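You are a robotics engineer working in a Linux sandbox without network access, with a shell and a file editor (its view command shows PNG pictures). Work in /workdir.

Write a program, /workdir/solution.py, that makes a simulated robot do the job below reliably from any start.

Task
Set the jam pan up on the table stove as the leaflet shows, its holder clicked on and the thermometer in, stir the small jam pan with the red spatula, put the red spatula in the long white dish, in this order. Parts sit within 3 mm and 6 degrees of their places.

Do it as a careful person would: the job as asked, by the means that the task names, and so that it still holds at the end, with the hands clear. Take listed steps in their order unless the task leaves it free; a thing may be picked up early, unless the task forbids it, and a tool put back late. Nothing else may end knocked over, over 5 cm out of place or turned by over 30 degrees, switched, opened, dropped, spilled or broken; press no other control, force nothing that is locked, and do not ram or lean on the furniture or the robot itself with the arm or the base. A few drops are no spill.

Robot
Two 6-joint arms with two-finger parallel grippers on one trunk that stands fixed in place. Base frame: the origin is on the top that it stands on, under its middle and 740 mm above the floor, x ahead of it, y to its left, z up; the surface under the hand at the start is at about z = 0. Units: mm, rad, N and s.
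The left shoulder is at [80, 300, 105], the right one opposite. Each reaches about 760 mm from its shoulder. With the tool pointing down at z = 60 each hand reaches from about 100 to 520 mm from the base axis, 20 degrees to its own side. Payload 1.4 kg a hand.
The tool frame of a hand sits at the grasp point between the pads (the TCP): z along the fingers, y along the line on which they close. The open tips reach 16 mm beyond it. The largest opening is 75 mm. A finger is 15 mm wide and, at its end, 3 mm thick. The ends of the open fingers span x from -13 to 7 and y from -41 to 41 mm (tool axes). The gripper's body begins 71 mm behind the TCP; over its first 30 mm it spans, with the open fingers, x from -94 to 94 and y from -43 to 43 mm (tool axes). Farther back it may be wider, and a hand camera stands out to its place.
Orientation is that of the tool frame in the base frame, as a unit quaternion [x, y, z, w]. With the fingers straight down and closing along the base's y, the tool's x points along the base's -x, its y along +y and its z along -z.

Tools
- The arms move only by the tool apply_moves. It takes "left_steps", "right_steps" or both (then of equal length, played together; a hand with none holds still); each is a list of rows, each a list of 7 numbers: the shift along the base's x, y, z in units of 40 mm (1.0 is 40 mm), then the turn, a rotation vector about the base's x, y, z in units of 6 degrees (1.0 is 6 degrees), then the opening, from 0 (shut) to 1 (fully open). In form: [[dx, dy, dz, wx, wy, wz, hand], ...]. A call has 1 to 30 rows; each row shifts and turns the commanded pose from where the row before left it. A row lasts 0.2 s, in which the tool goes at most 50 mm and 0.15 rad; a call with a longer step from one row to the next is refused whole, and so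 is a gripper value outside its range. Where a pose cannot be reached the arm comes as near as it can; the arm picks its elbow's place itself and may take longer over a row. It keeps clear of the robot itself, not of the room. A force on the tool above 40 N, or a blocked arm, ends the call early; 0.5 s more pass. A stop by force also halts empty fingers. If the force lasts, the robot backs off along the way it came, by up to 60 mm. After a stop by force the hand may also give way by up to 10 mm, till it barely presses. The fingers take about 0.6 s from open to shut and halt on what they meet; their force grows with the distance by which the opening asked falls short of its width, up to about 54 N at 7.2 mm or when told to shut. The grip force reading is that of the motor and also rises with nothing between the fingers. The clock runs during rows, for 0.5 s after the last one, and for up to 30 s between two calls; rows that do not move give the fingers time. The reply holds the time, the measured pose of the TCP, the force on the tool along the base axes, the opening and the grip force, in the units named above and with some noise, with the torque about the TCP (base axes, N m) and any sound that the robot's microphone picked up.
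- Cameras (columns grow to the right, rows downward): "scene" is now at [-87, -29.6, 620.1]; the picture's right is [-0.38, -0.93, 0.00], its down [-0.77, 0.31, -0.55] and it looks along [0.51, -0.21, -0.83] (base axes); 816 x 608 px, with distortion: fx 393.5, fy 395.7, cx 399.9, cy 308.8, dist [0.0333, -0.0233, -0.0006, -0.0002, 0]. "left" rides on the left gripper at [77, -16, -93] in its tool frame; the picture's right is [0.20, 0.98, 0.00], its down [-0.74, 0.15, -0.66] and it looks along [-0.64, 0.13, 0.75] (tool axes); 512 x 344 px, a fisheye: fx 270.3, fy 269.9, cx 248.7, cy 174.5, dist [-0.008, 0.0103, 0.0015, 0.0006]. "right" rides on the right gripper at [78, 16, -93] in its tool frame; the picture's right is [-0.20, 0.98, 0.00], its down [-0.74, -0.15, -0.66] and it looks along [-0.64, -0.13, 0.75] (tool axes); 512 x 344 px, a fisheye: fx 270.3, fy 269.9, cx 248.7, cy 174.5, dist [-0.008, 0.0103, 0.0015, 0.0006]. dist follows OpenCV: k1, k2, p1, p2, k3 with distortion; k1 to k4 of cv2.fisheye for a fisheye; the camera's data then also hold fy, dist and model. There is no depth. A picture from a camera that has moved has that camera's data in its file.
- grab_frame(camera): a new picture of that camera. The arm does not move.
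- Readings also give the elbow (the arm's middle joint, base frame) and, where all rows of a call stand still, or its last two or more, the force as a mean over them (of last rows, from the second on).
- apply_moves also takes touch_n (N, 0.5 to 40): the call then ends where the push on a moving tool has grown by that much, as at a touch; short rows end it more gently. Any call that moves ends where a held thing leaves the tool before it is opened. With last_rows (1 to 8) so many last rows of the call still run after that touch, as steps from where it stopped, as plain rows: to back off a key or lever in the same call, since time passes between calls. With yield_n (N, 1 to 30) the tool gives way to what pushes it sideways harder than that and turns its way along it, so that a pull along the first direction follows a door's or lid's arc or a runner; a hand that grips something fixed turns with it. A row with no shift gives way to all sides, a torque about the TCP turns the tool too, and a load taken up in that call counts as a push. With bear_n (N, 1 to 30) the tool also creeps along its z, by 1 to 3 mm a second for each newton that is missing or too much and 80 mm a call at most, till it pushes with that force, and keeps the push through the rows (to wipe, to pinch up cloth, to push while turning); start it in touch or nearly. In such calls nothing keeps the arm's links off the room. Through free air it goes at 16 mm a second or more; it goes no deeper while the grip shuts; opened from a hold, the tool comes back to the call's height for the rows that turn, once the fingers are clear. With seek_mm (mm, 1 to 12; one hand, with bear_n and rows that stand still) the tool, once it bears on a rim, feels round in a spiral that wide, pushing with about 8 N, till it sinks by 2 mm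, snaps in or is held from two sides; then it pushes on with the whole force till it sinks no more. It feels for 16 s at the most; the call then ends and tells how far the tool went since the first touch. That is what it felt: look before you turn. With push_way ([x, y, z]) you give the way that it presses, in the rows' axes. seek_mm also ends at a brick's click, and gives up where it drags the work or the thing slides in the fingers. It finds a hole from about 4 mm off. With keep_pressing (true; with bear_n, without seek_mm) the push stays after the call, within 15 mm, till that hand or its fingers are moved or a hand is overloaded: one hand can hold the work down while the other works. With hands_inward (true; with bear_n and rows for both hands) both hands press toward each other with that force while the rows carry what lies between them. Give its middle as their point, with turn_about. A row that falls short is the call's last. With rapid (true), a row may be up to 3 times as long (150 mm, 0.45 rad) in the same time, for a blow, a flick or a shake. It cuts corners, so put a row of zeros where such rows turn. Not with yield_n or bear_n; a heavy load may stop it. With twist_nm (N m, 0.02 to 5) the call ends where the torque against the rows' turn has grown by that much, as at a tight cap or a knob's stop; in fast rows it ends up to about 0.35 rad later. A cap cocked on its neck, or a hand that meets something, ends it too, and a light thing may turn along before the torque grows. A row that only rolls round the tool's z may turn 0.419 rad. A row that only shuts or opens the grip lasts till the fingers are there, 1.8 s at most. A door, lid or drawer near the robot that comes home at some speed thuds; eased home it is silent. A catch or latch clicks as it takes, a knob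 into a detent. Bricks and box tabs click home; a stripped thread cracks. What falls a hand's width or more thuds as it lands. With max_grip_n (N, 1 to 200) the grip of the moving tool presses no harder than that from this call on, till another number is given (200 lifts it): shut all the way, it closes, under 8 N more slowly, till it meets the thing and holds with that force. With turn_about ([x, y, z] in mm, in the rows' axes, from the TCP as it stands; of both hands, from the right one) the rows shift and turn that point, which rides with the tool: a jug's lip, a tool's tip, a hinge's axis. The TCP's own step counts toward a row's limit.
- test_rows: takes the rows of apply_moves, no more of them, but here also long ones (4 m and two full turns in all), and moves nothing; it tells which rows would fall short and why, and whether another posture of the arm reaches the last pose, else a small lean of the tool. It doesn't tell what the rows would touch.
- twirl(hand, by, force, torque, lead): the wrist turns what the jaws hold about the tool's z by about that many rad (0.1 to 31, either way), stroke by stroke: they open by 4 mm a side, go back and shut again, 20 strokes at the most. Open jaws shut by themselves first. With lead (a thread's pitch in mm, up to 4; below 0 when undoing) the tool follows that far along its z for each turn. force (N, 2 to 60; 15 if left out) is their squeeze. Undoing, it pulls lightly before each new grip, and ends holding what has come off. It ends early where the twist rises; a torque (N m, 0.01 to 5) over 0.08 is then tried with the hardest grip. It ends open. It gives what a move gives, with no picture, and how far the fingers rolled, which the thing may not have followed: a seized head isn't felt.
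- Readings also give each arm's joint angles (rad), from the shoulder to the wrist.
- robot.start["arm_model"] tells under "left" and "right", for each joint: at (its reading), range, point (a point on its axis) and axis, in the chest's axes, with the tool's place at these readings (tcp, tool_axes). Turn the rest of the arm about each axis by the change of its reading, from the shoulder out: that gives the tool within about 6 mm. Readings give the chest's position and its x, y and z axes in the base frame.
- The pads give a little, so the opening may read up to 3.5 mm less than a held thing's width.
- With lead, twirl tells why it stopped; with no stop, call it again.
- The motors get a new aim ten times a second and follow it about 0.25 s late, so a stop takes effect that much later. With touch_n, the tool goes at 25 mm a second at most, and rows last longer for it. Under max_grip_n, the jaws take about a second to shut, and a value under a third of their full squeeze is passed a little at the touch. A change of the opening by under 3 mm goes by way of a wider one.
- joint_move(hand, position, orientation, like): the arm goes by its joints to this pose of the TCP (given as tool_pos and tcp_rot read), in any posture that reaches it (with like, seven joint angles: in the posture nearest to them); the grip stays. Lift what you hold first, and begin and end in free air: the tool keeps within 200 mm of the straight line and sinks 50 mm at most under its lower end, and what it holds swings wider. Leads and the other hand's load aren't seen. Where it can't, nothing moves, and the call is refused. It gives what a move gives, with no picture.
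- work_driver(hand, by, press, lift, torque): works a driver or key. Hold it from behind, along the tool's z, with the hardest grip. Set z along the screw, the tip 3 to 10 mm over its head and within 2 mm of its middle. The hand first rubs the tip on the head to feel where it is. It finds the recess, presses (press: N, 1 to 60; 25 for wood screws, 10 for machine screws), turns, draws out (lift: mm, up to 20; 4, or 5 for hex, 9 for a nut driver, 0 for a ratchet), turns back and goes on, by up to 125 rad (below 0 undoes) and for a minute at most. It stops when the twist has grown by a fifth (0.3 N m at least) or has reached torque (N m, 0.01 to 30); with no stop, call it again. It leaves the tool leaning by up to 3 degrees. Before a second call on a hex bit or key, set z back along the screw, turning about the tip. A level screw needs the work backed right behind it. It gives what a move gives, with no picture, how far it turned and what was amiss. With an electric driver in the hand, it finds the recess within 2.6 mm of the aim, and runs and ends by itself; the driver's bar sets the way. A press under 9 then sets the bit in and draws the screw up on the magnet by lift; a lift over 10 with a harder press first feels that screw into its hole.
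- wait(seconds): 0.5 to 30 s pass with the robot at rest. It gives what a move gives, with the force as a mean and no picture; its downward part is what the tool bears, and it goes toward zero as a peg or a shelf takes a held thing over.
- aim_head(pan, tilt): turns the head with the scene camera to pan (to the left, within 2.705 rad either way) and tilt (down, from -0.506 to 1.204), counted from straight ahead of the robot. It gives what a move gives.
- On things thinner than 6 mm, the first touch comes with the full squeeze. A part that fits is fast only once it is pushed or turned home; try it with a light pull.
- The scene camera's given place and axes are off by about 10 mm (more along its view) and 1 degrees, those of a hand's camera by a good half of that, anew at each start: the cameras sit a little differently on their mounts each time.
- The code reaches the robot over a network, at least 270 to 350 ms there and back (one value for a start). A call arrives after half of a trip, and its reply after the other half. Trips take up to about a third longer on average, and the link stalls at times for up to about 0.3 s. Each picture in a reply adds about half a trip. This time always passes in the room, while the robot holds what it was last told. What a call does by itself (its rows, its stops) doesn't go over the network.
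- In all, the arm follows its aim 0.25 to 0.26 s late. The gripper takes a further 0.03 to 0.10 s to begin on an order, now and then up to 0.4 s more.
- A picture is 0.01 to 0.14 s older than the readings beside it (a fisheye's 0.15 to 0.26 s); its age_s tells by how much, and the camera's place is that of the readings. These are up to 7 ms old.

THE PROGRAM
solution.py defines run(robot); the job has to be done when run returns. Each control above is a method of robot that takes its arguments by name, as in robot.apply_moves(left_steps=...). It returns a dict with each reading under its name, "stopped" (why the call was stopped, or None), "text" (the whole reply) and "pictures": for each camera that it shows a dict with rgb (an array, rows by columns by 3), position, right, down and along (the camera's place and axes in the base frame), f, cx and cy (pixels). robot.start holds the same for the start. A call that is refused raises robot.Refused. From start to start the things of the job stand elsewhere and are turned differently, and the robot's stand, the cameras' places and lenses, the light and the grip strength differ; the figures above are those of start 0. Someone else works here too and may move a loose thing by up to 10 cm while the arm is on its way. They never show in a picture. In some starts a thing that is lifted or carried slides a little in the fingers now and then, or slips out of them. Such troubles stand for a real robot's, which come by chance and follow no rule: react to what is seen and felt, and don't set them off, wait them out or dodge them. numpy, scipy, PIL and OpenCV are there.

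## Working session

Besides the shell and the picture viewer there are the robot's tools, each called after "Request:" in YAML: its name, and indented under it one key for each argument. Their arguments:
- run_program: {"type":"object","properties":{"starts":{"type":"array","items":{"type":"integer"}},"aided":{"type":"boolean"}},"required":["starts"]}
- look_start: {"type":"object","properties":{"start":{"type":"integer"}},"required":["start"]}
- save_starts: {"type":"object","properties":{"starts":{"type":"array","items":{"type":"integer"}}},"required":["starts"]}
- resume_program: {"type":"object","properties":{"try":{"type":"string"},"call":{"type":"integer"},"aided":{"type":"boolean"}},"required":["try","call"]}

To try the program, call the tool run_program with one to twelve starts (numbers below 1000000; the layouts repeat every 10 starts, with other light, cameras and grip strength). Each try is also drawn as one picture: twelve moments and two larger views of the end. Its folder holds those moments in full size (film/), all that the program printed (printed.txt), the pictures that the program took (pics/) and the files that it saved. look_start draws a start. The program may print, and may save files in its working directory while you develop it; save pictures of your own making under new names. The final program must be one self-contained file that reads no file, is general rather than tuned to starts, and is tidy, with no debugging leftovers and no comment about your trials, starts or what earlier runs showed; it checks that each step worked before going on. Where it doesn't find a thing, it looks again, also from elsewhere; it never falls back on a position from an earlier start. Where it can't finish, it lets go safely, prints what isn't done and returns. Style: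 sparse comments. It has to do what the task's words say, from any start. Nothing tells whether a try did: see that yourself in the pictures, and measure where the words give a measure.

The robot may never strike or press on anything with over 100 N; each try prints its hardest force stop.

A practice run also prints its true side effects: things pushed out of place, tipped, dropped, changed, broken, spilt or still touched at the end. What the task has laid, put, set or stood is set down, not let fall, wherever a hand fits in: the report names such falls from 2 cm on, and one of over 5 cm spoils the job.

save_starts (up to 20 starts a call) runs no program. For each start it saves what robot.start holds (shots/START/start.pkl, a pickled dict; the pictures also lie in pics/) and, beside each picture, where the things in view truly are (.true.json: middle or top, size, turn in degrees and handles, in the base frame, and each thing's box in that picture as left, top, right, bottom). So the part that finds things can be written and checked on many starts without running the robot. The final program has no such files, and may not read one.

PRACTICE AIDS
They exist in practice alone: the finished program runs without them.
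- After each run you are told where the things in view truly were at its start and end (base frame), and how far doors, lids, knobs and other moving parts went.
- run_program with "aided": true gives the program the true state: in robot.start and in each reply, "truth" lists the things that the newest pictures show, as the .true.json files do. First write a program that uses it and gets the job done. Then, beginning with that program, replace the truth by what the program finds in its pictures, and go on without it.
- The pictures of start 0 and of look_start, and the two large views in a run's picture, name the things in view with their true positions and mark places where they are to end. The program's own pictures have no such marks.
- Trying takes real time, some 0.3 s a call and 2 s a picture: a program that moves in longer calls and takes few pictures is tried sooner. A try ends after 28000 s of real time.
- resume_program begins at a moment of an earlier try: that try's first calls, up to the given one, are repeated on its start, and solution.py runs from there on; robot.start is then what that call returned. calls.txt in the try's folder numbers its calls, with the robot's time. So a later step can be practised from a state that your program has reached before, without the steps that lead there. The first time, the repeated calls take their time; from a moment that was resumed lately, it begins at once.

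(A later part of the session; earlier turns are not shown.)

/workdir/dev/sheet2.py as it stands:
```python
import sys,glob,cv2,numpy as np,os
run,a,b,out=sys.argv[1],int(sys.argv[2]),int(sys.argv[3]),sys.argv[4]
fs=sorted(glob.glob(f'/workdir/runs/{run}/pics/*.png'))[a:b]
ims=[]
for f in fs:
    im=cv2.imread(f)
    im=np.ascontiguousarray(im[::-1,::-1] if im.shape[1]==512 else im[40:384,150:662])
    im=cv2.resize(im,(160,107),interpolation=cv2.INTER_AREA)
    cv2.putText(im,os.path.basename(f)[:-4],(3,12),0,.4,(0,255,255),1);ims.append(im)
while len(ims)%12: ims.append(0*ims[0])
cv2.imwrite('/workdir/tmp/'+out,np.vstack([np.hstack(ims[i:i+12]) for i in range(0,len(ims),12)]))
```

View /workdir/tmp/s1.png

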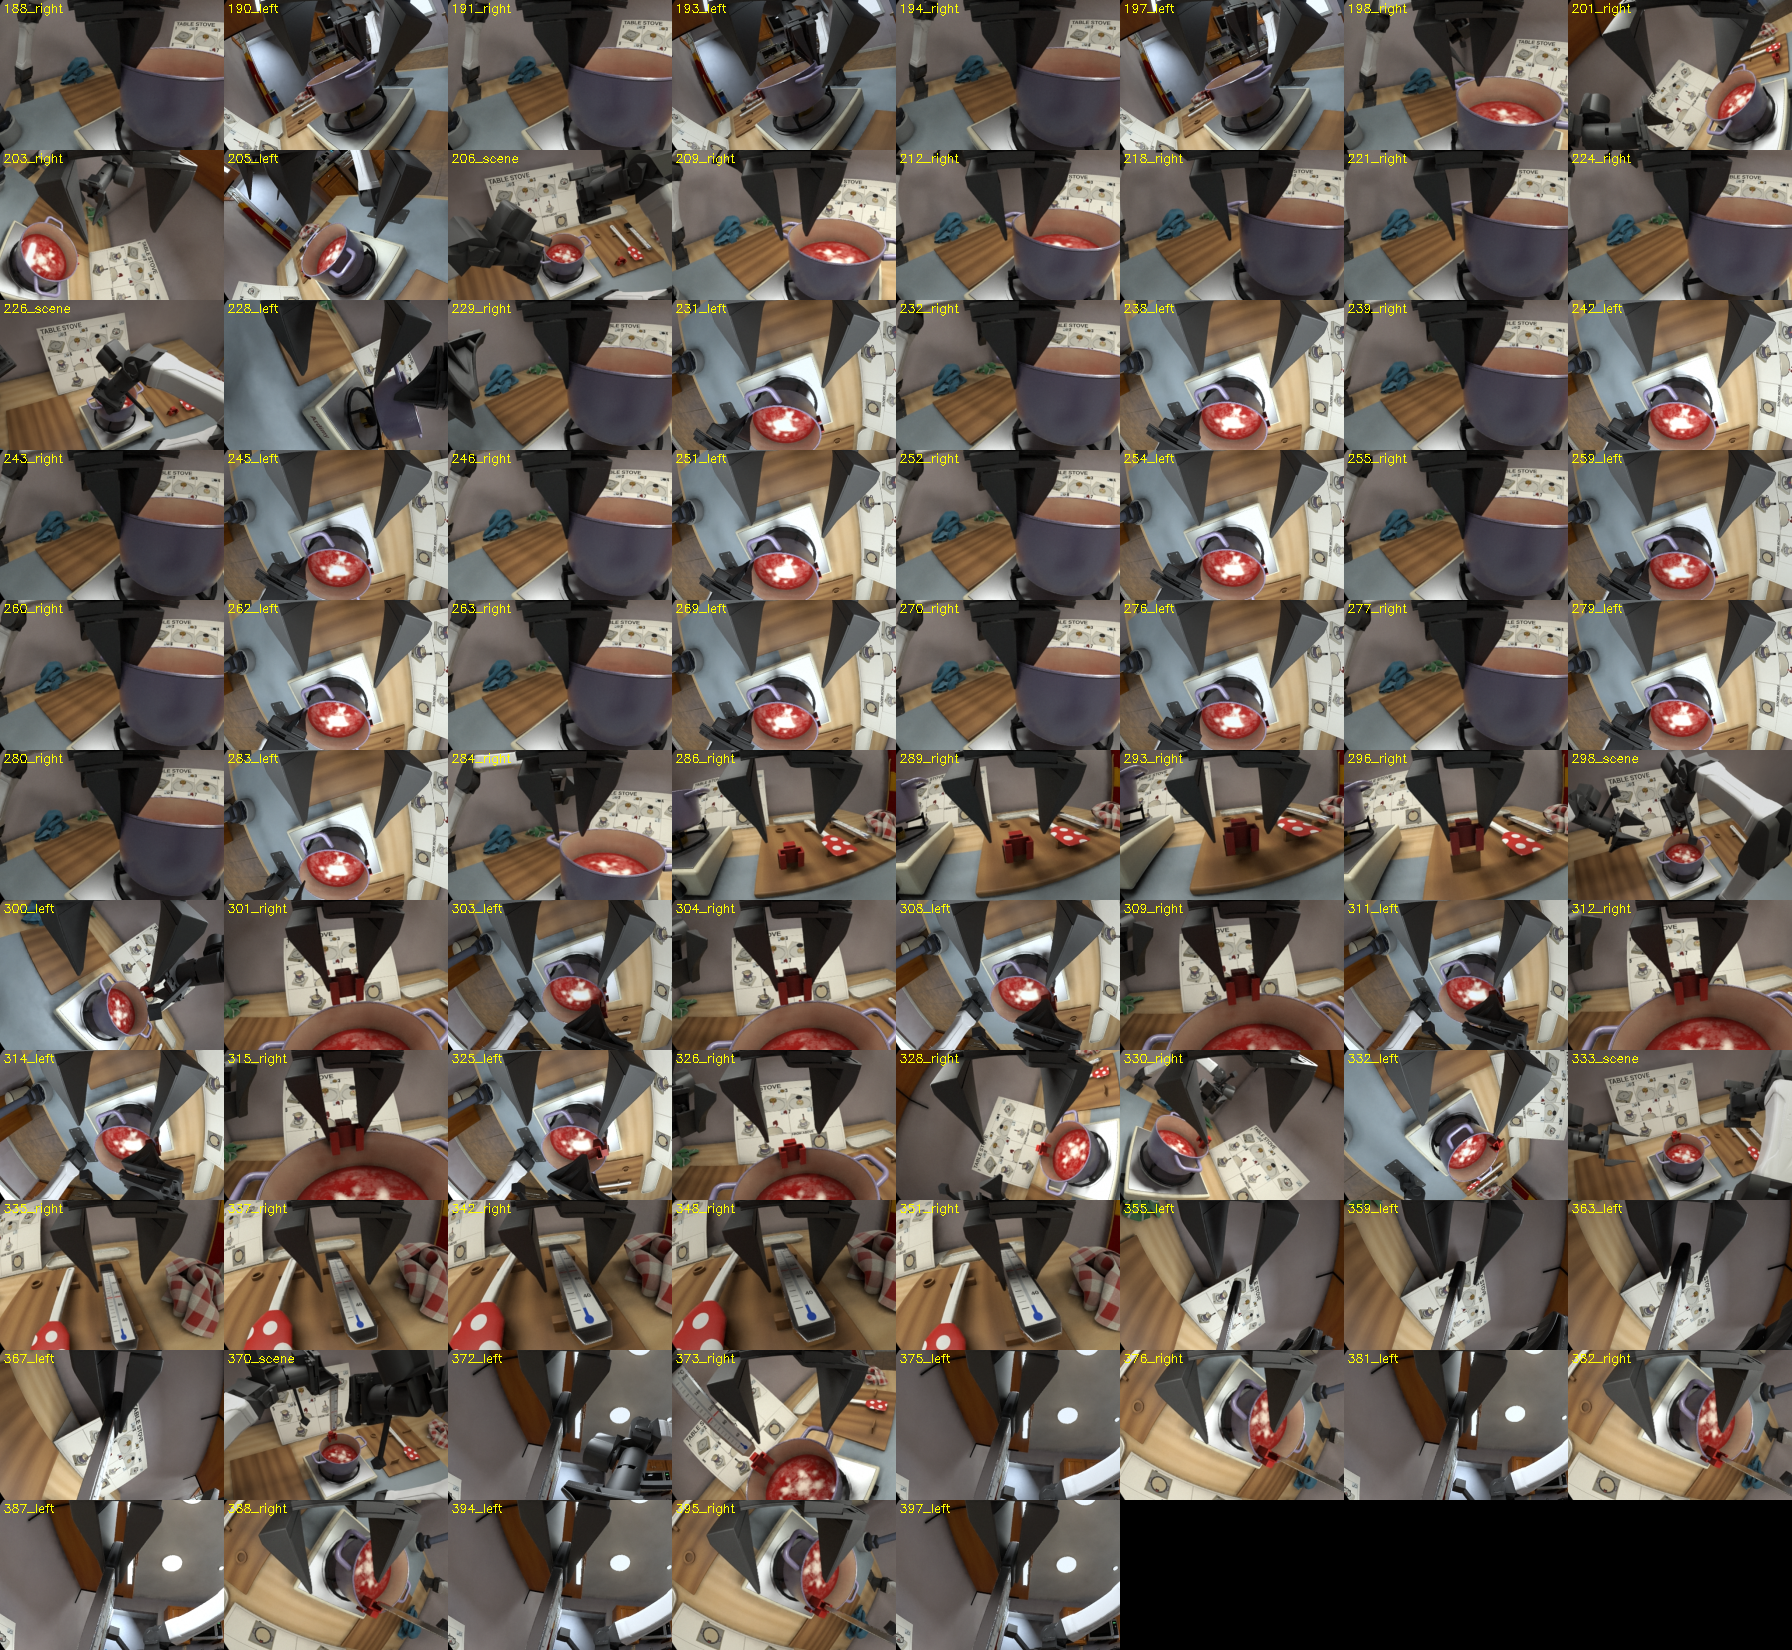

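View /workdir/tmp/t248.png

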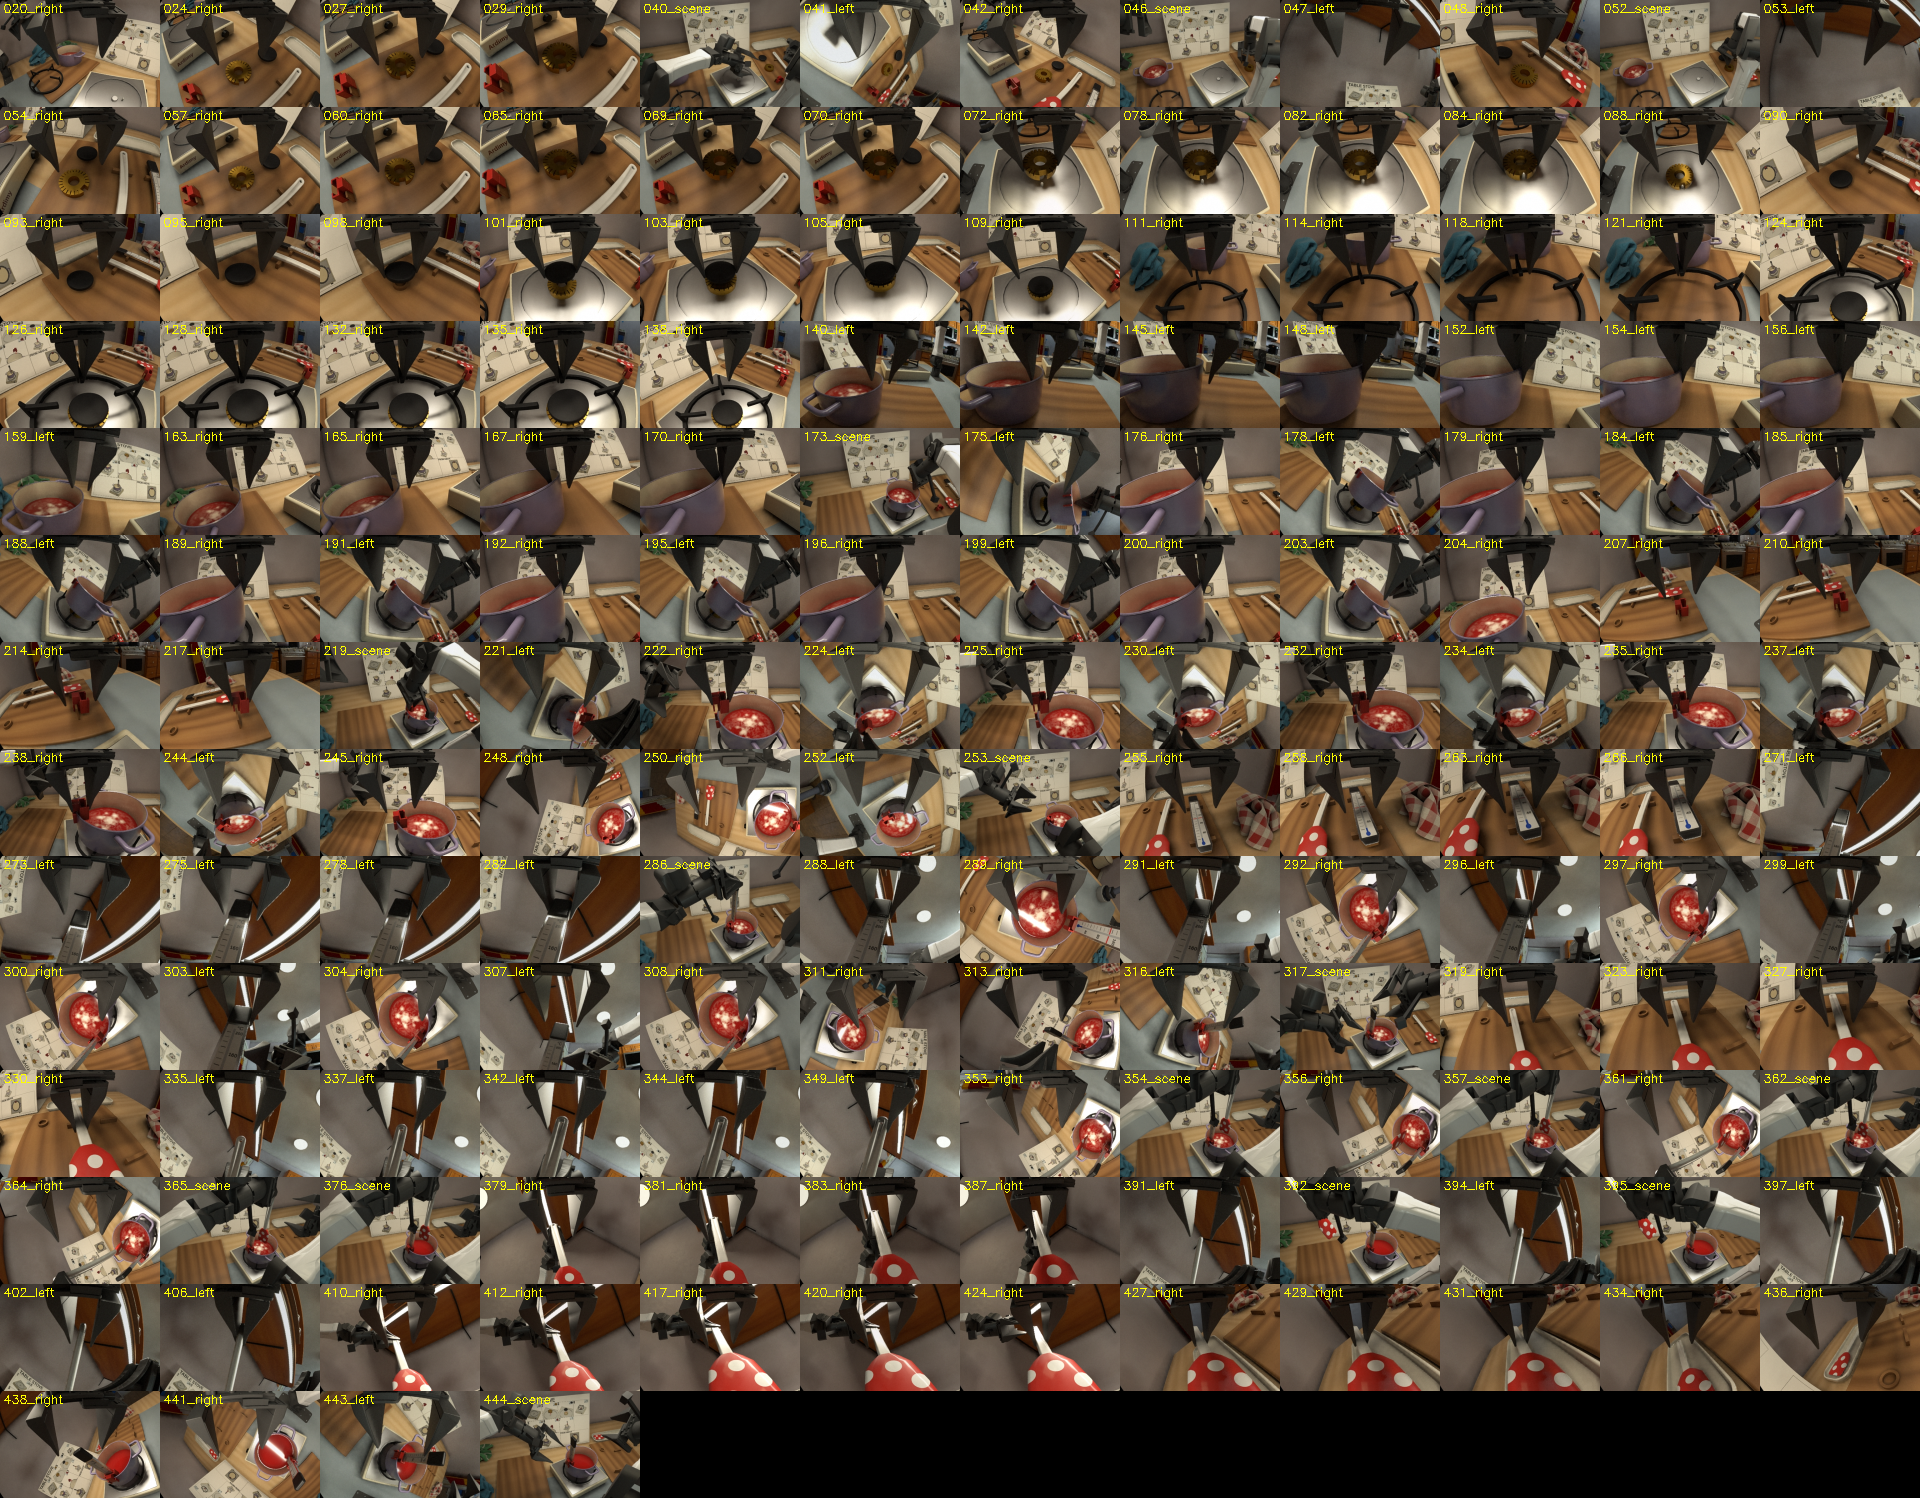

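View /workdir/tmp/t244.png

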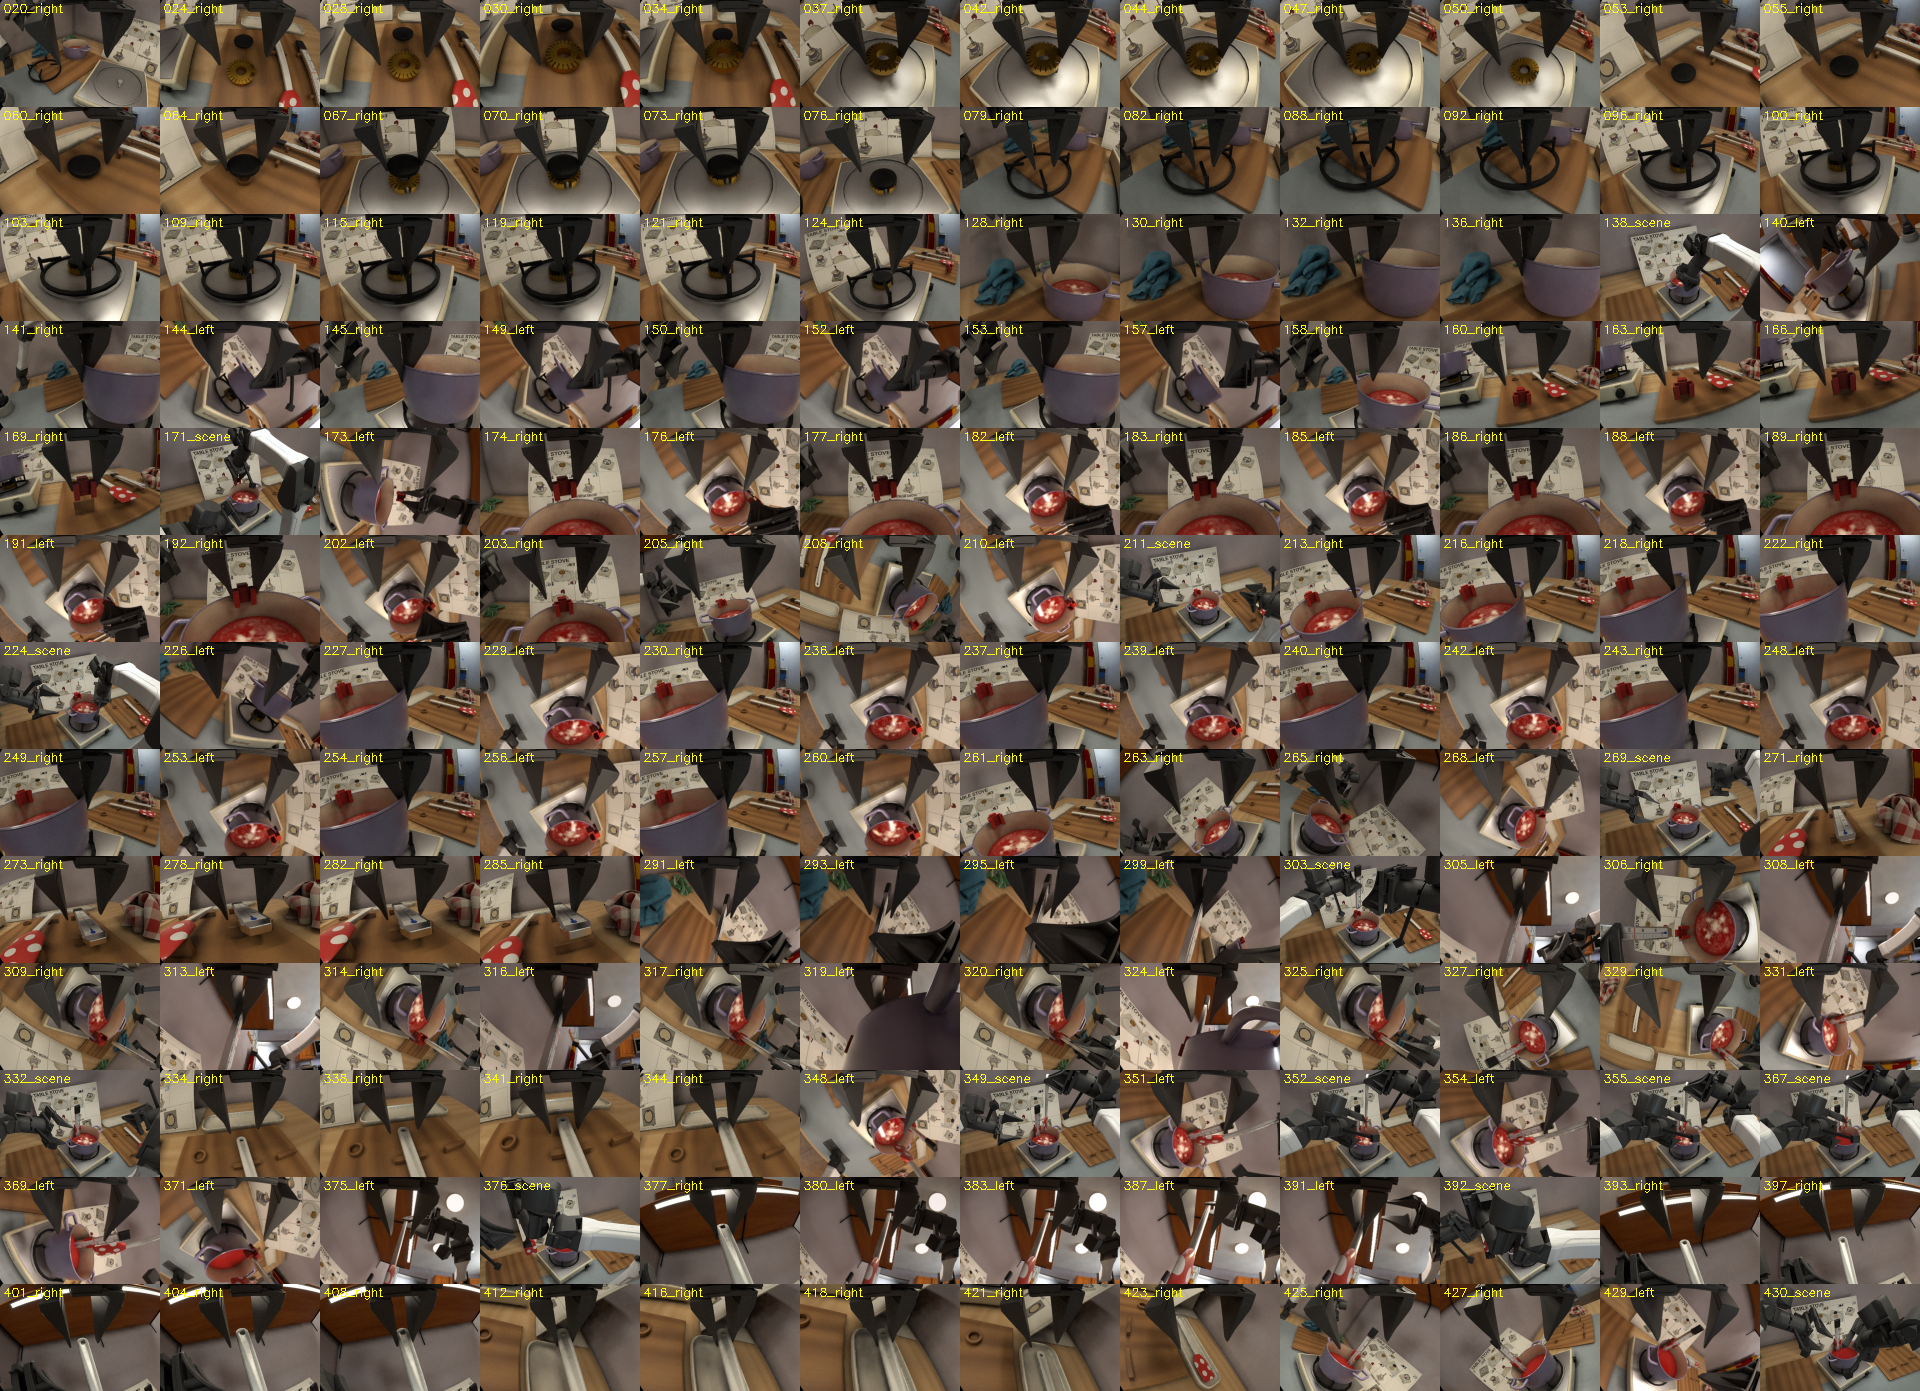

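View /workdir/tmp/t243.png

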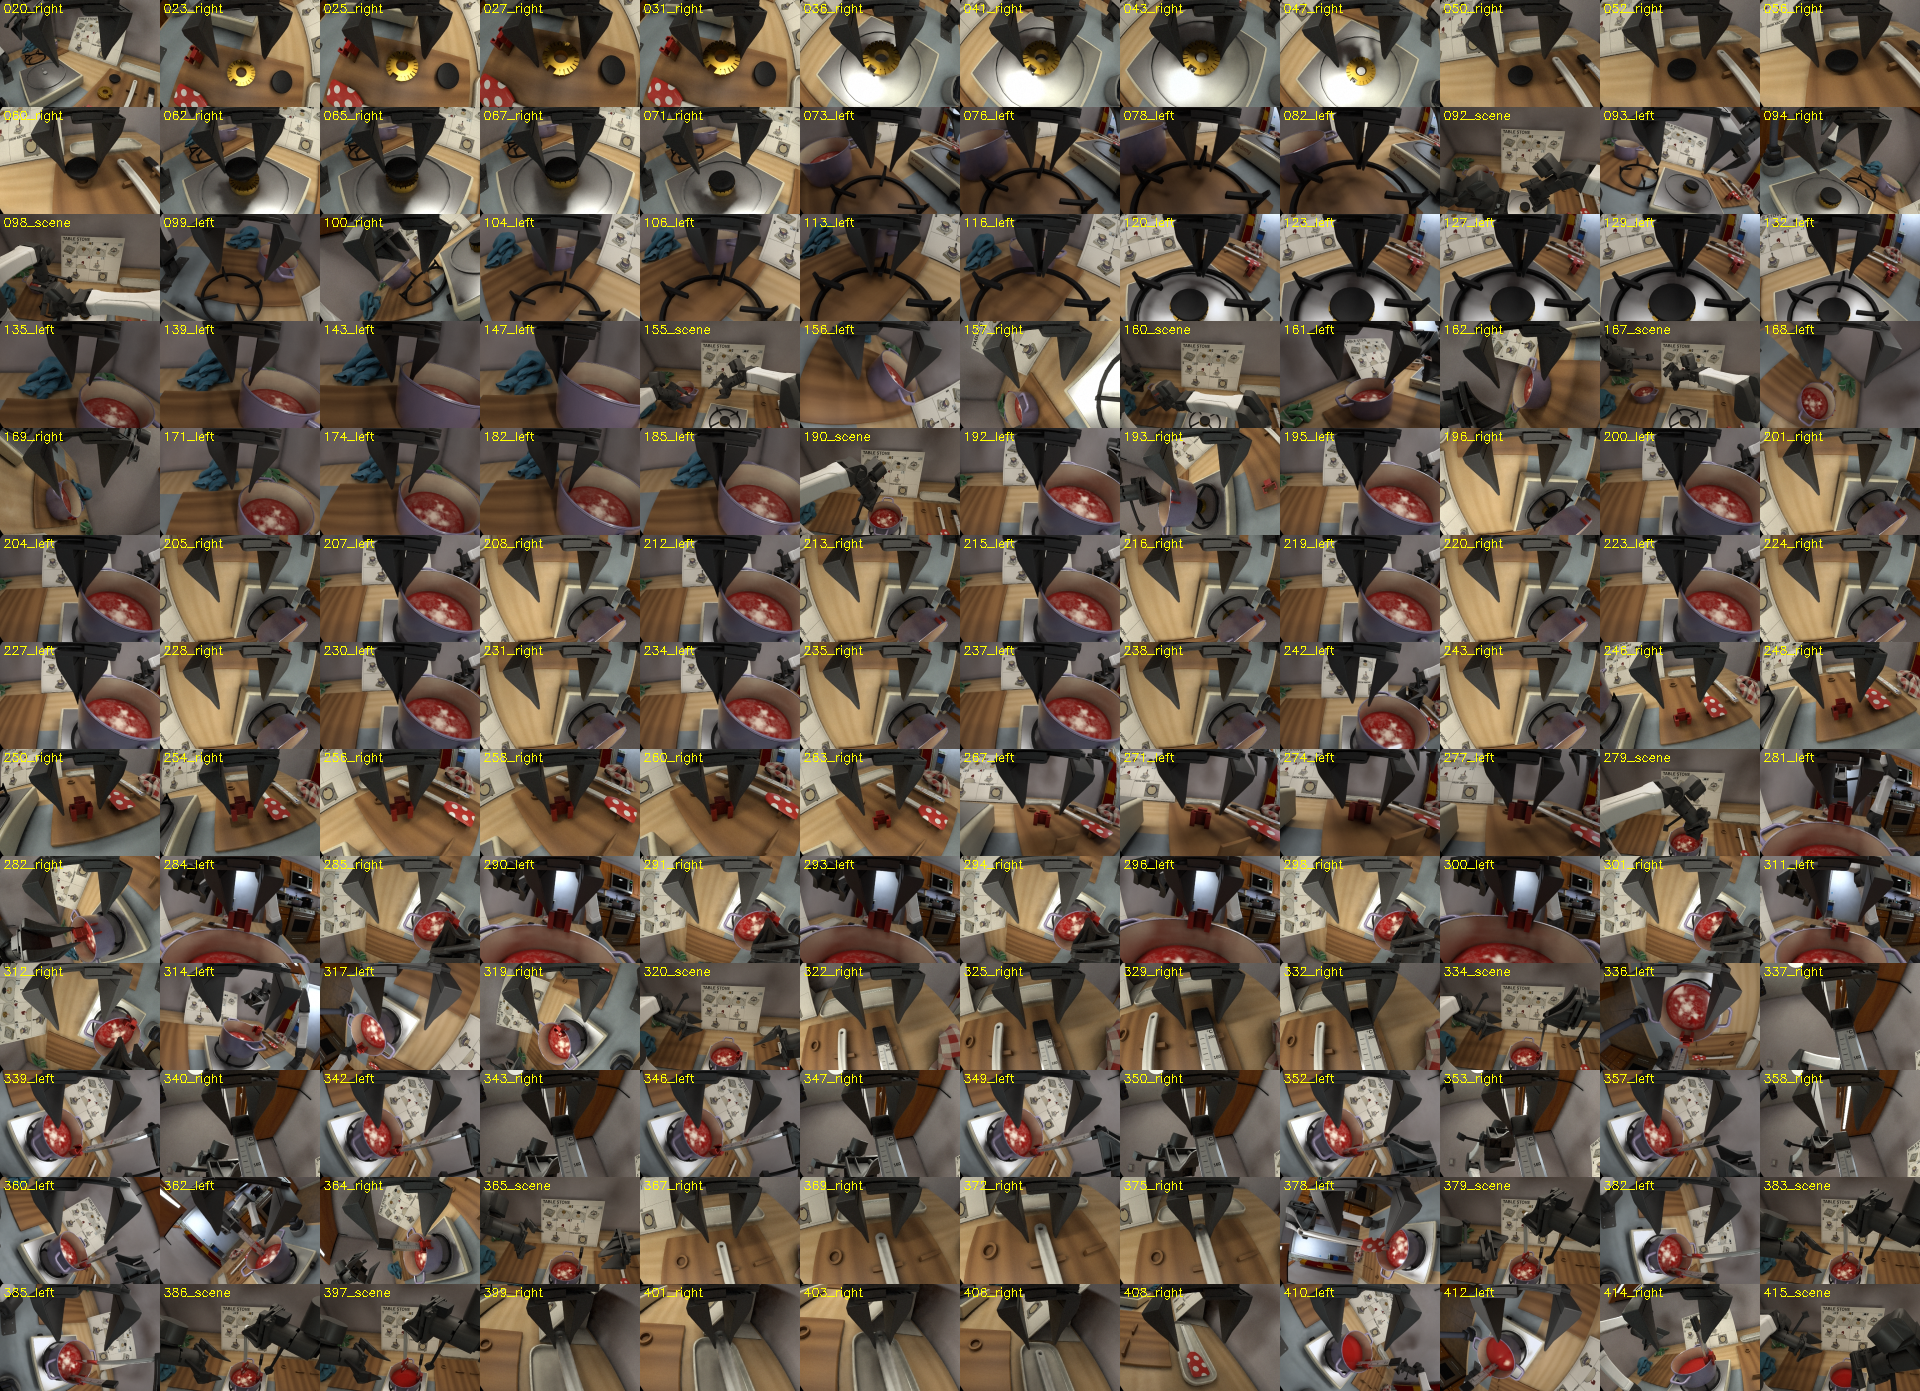

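View /workdir/tmp/t241.png

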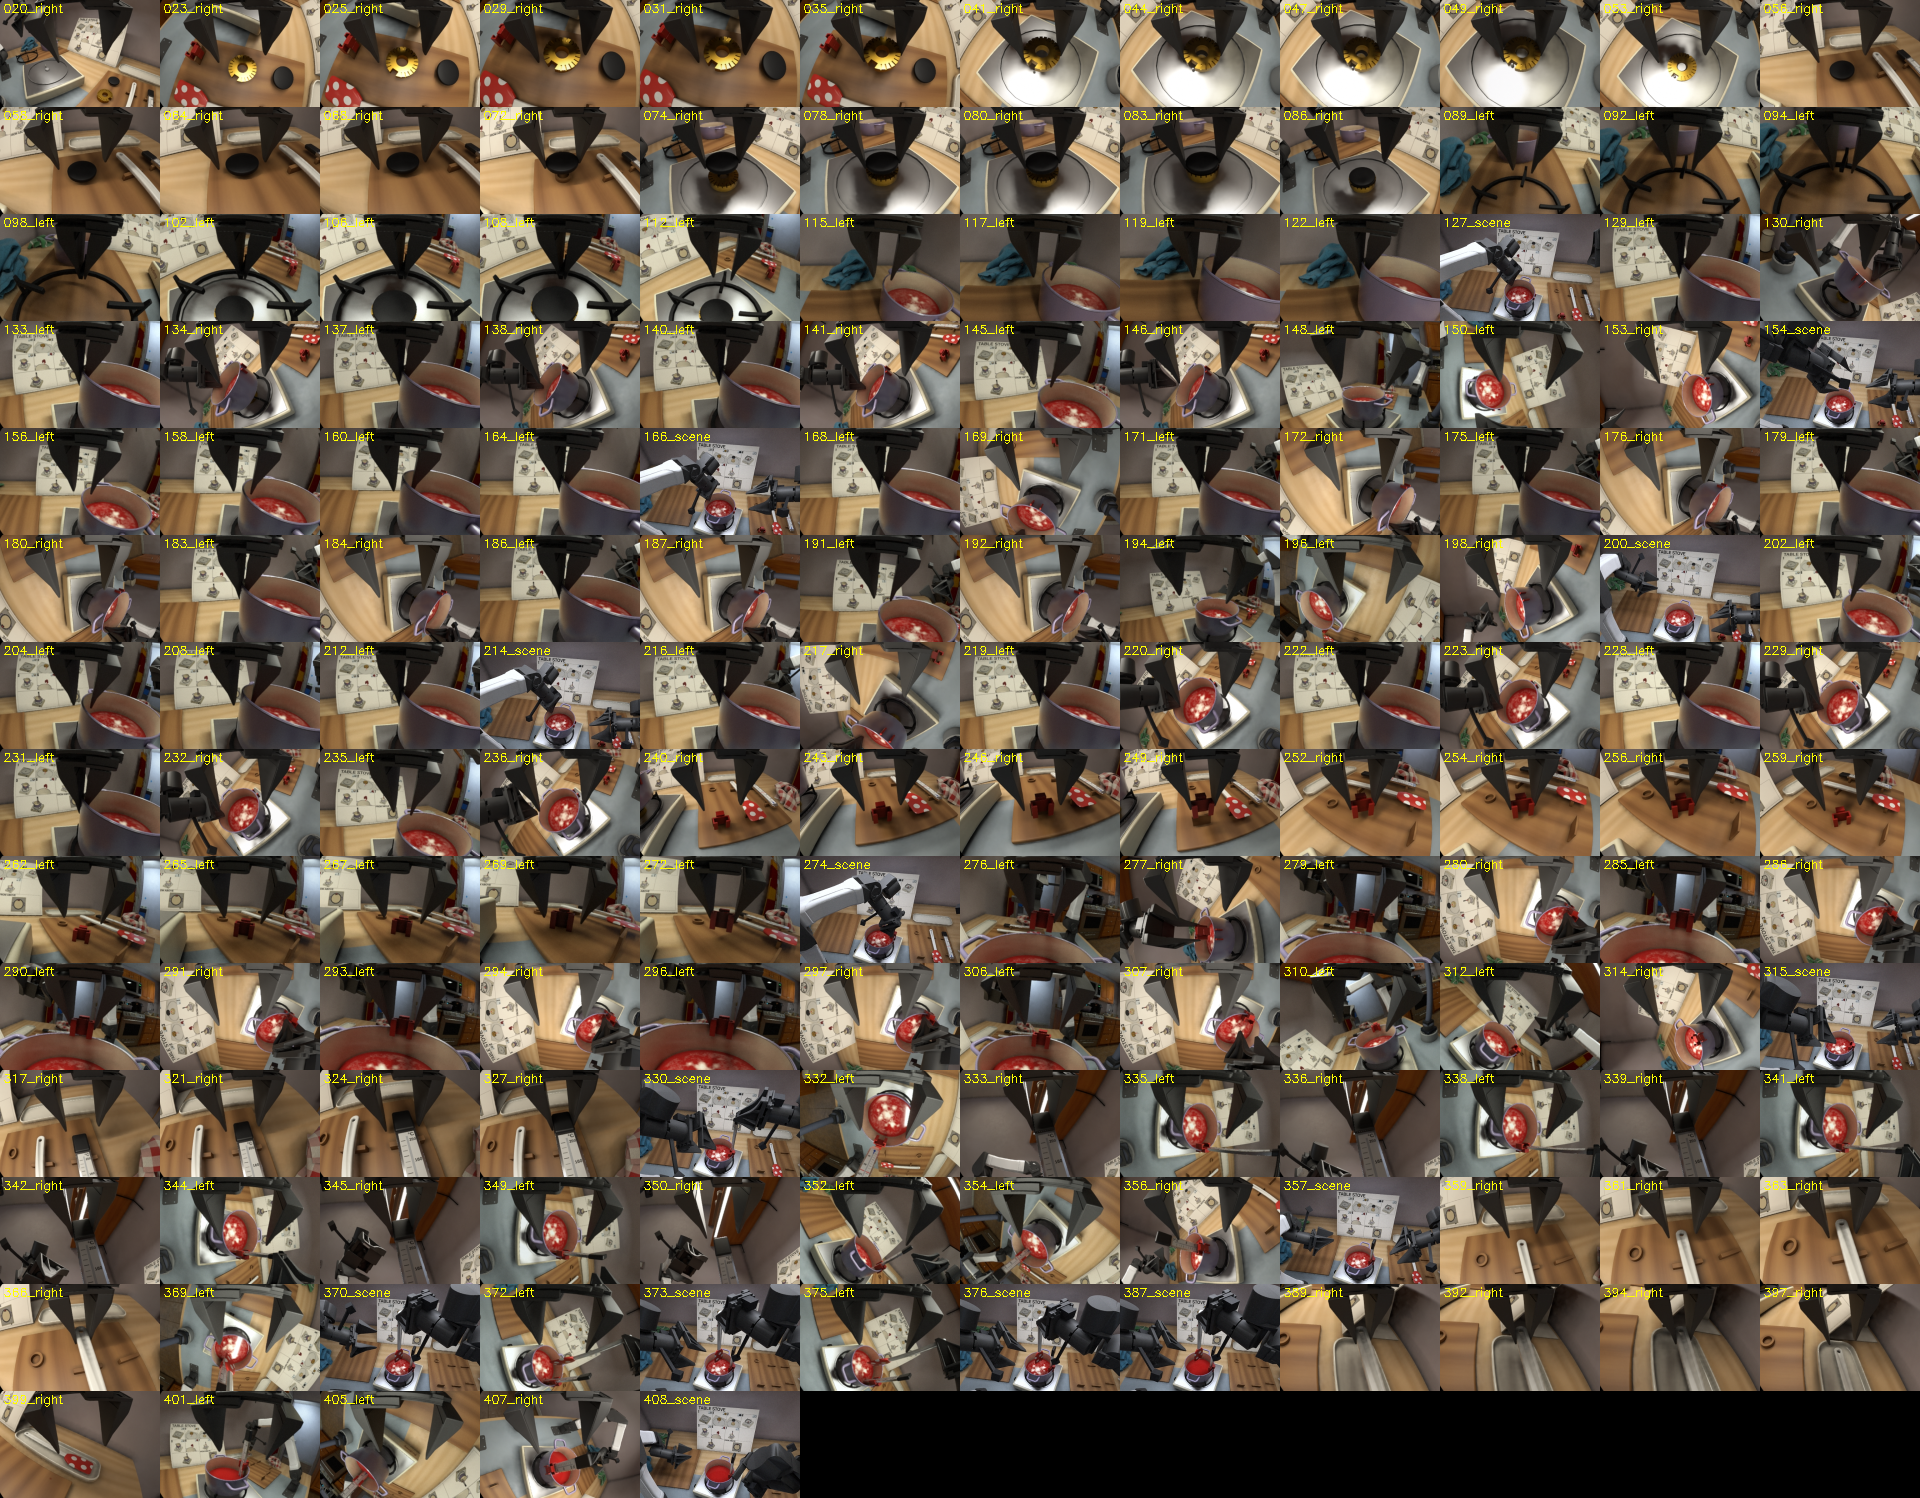

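View /workdir/tmp/t247.png

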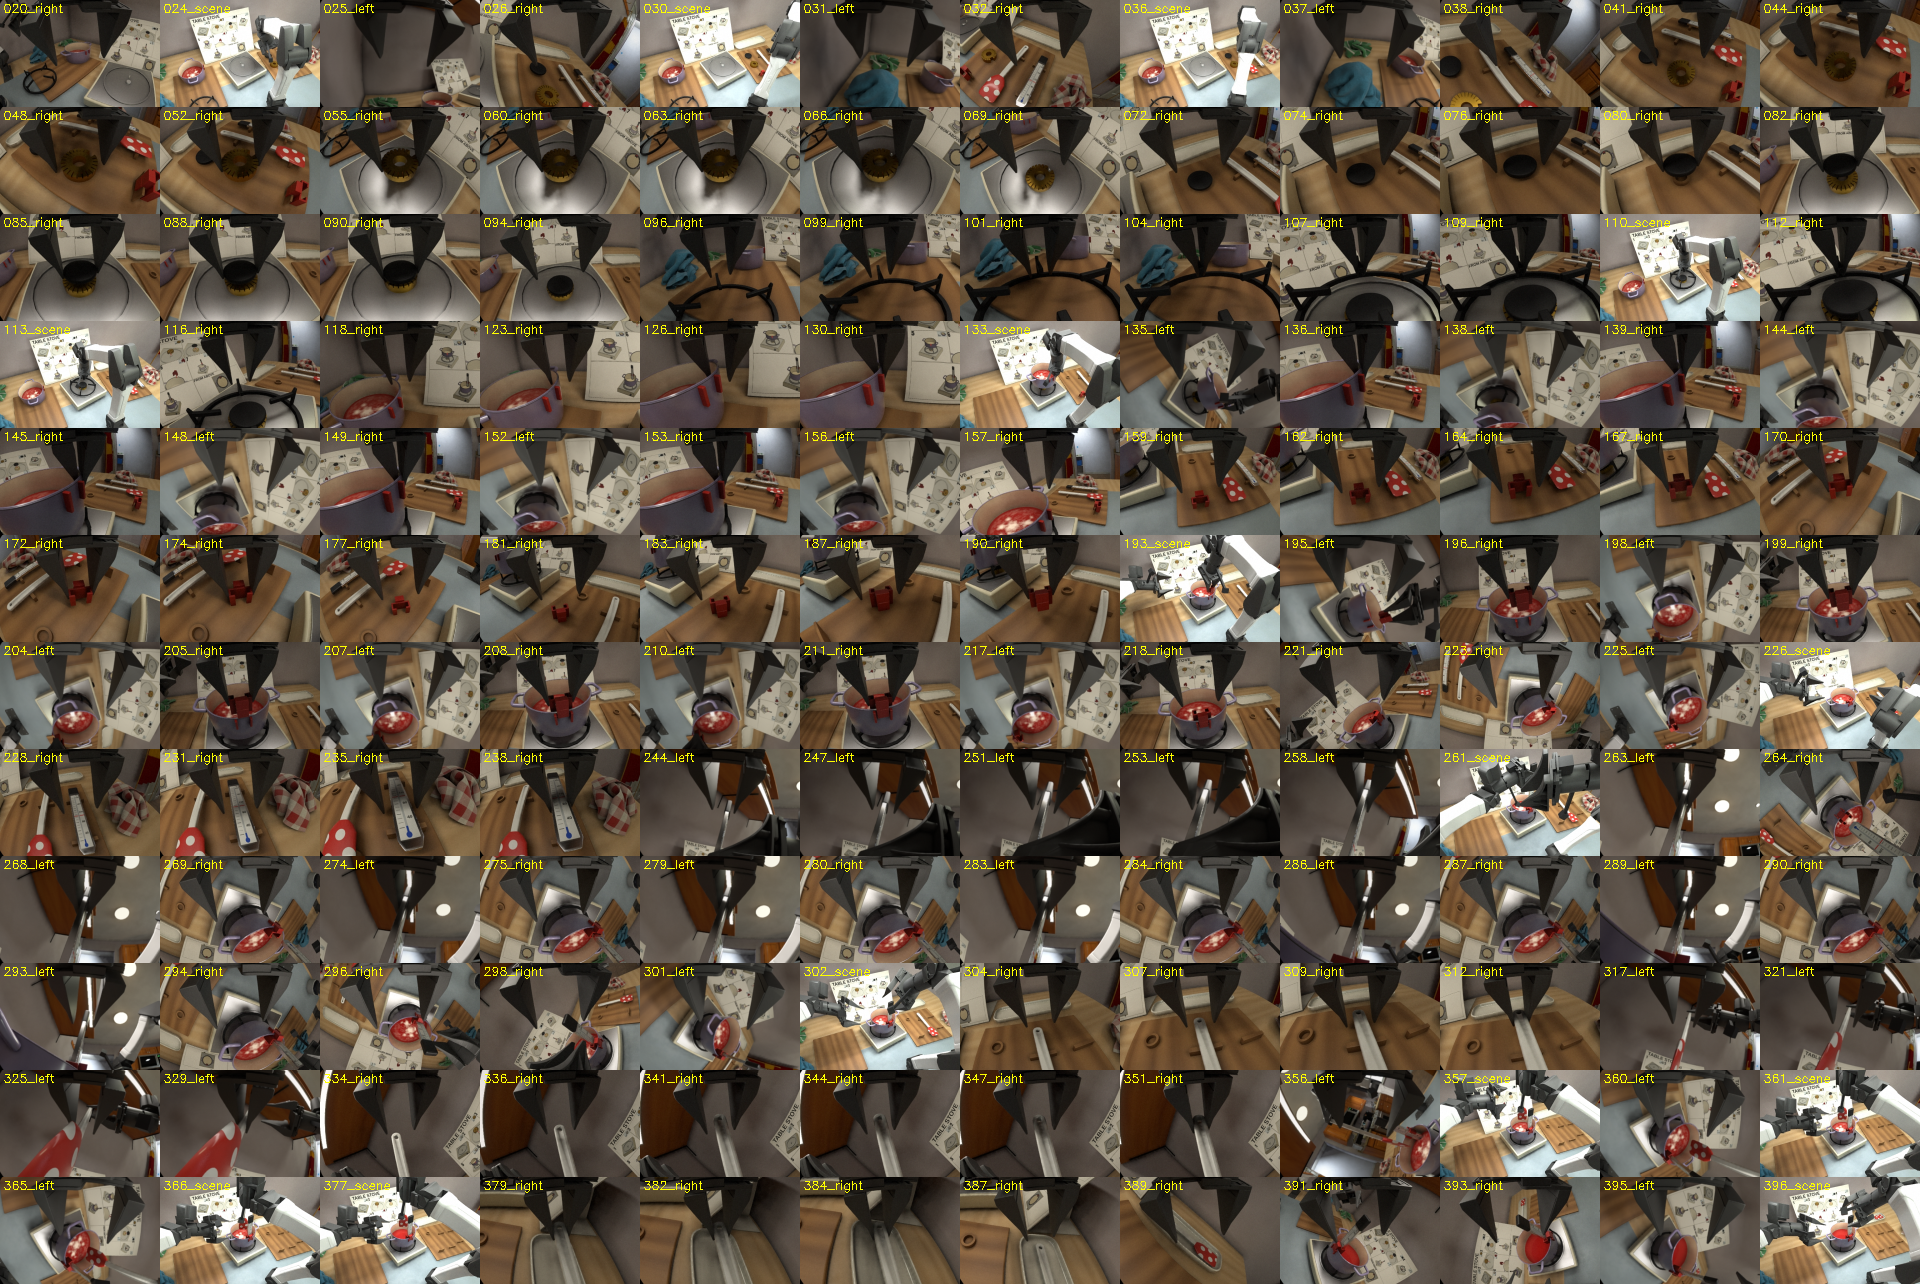

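```bash
cd /workdir/dev; for s in 240 242 245 249; do python sheet2.py 047_start$s 11 180 t$s.png; done; cmp /workdir/solution.py /workdir/runs/047_start240/solution.py && echo "tested file is the final file"; grep -nE "^import|^from|open\(|truth|pickle|imwrite|imread|np\.(save|load)" /workdir/solution.py; grep -n "print(" /workdir/solution.py; grep -nE "#" /workdir/solution.py | head -40
```

```text
tested file is the final file
5:import re
6:from collections import Counter, namedtuple
7:from contextlib import suppress
8:from copy import deepcopy
9:from functools import partial
10:from itertools import chain, product
12:import cv2
13:import numpy as np
14:from scipy.ndimage import gaussian_filter1d, maximum_filter1d
15:from scipy.sparse.csgraph import dijkstra
16:from scipy.spatial.transform import Rotation
17:from scipy.stats import gmean
1232:    def footprint(self, name):
1241:                cv2.fillConvexPoly(self.unknown, self.footprint(name), 0)
1247:            cv2.fillConvexPoly(self.height, self.footprint("dish"), 0)
1250:            cv2.polylines(self.height, [self.footprint(name)], True, floor, 30)
2132:            print(f"Stopped because {trouble}. Not done: {', '.join(words for words, _ in steps[i:])}.")
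2134:    print("Done: the stove is set up, the jam is stirred and the spatula lies in the dish.")
26:# Geometry
95:# The arms
99:# The lower limits keep the elbow from snapping through its stretched posture.
217:# Shapes
381:# symmetry: the turns in which a body looks the same; stand: how high it is propped up on its board;
382:# slack: how far its height and tilt may differ from that (mm, degrees); clarity: the score of a true fit;
383:# bottoms: the sides on which it can lie.
397:# These parts have much the same outline when they are turned upside down.
411:# Pictures
413:# Middle and width of each paint in log lightness and in Lab chroma over lightness.
614:# What the robot believes
844:            # The end of its scale can pass for its tip.
882:# Finding things
1117:# Planning
1160:# What the things are propped up on where they lie at first.
1467:# Moving
1471:# This change of posture hardly moves the tool, so the least noise in the aim shows in it.
1601:# The job
1606:# base: what a place is on; heights: the stages in which a thing goes down into it, below 0 till it is down;
1607:# aim: how near it has to be before that; play: how far aside and how much higher it may come to rest;
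1608:# stride: how far aside it is aimed anew where it doesn't go in; weights: what each axis counts in aiming.
```

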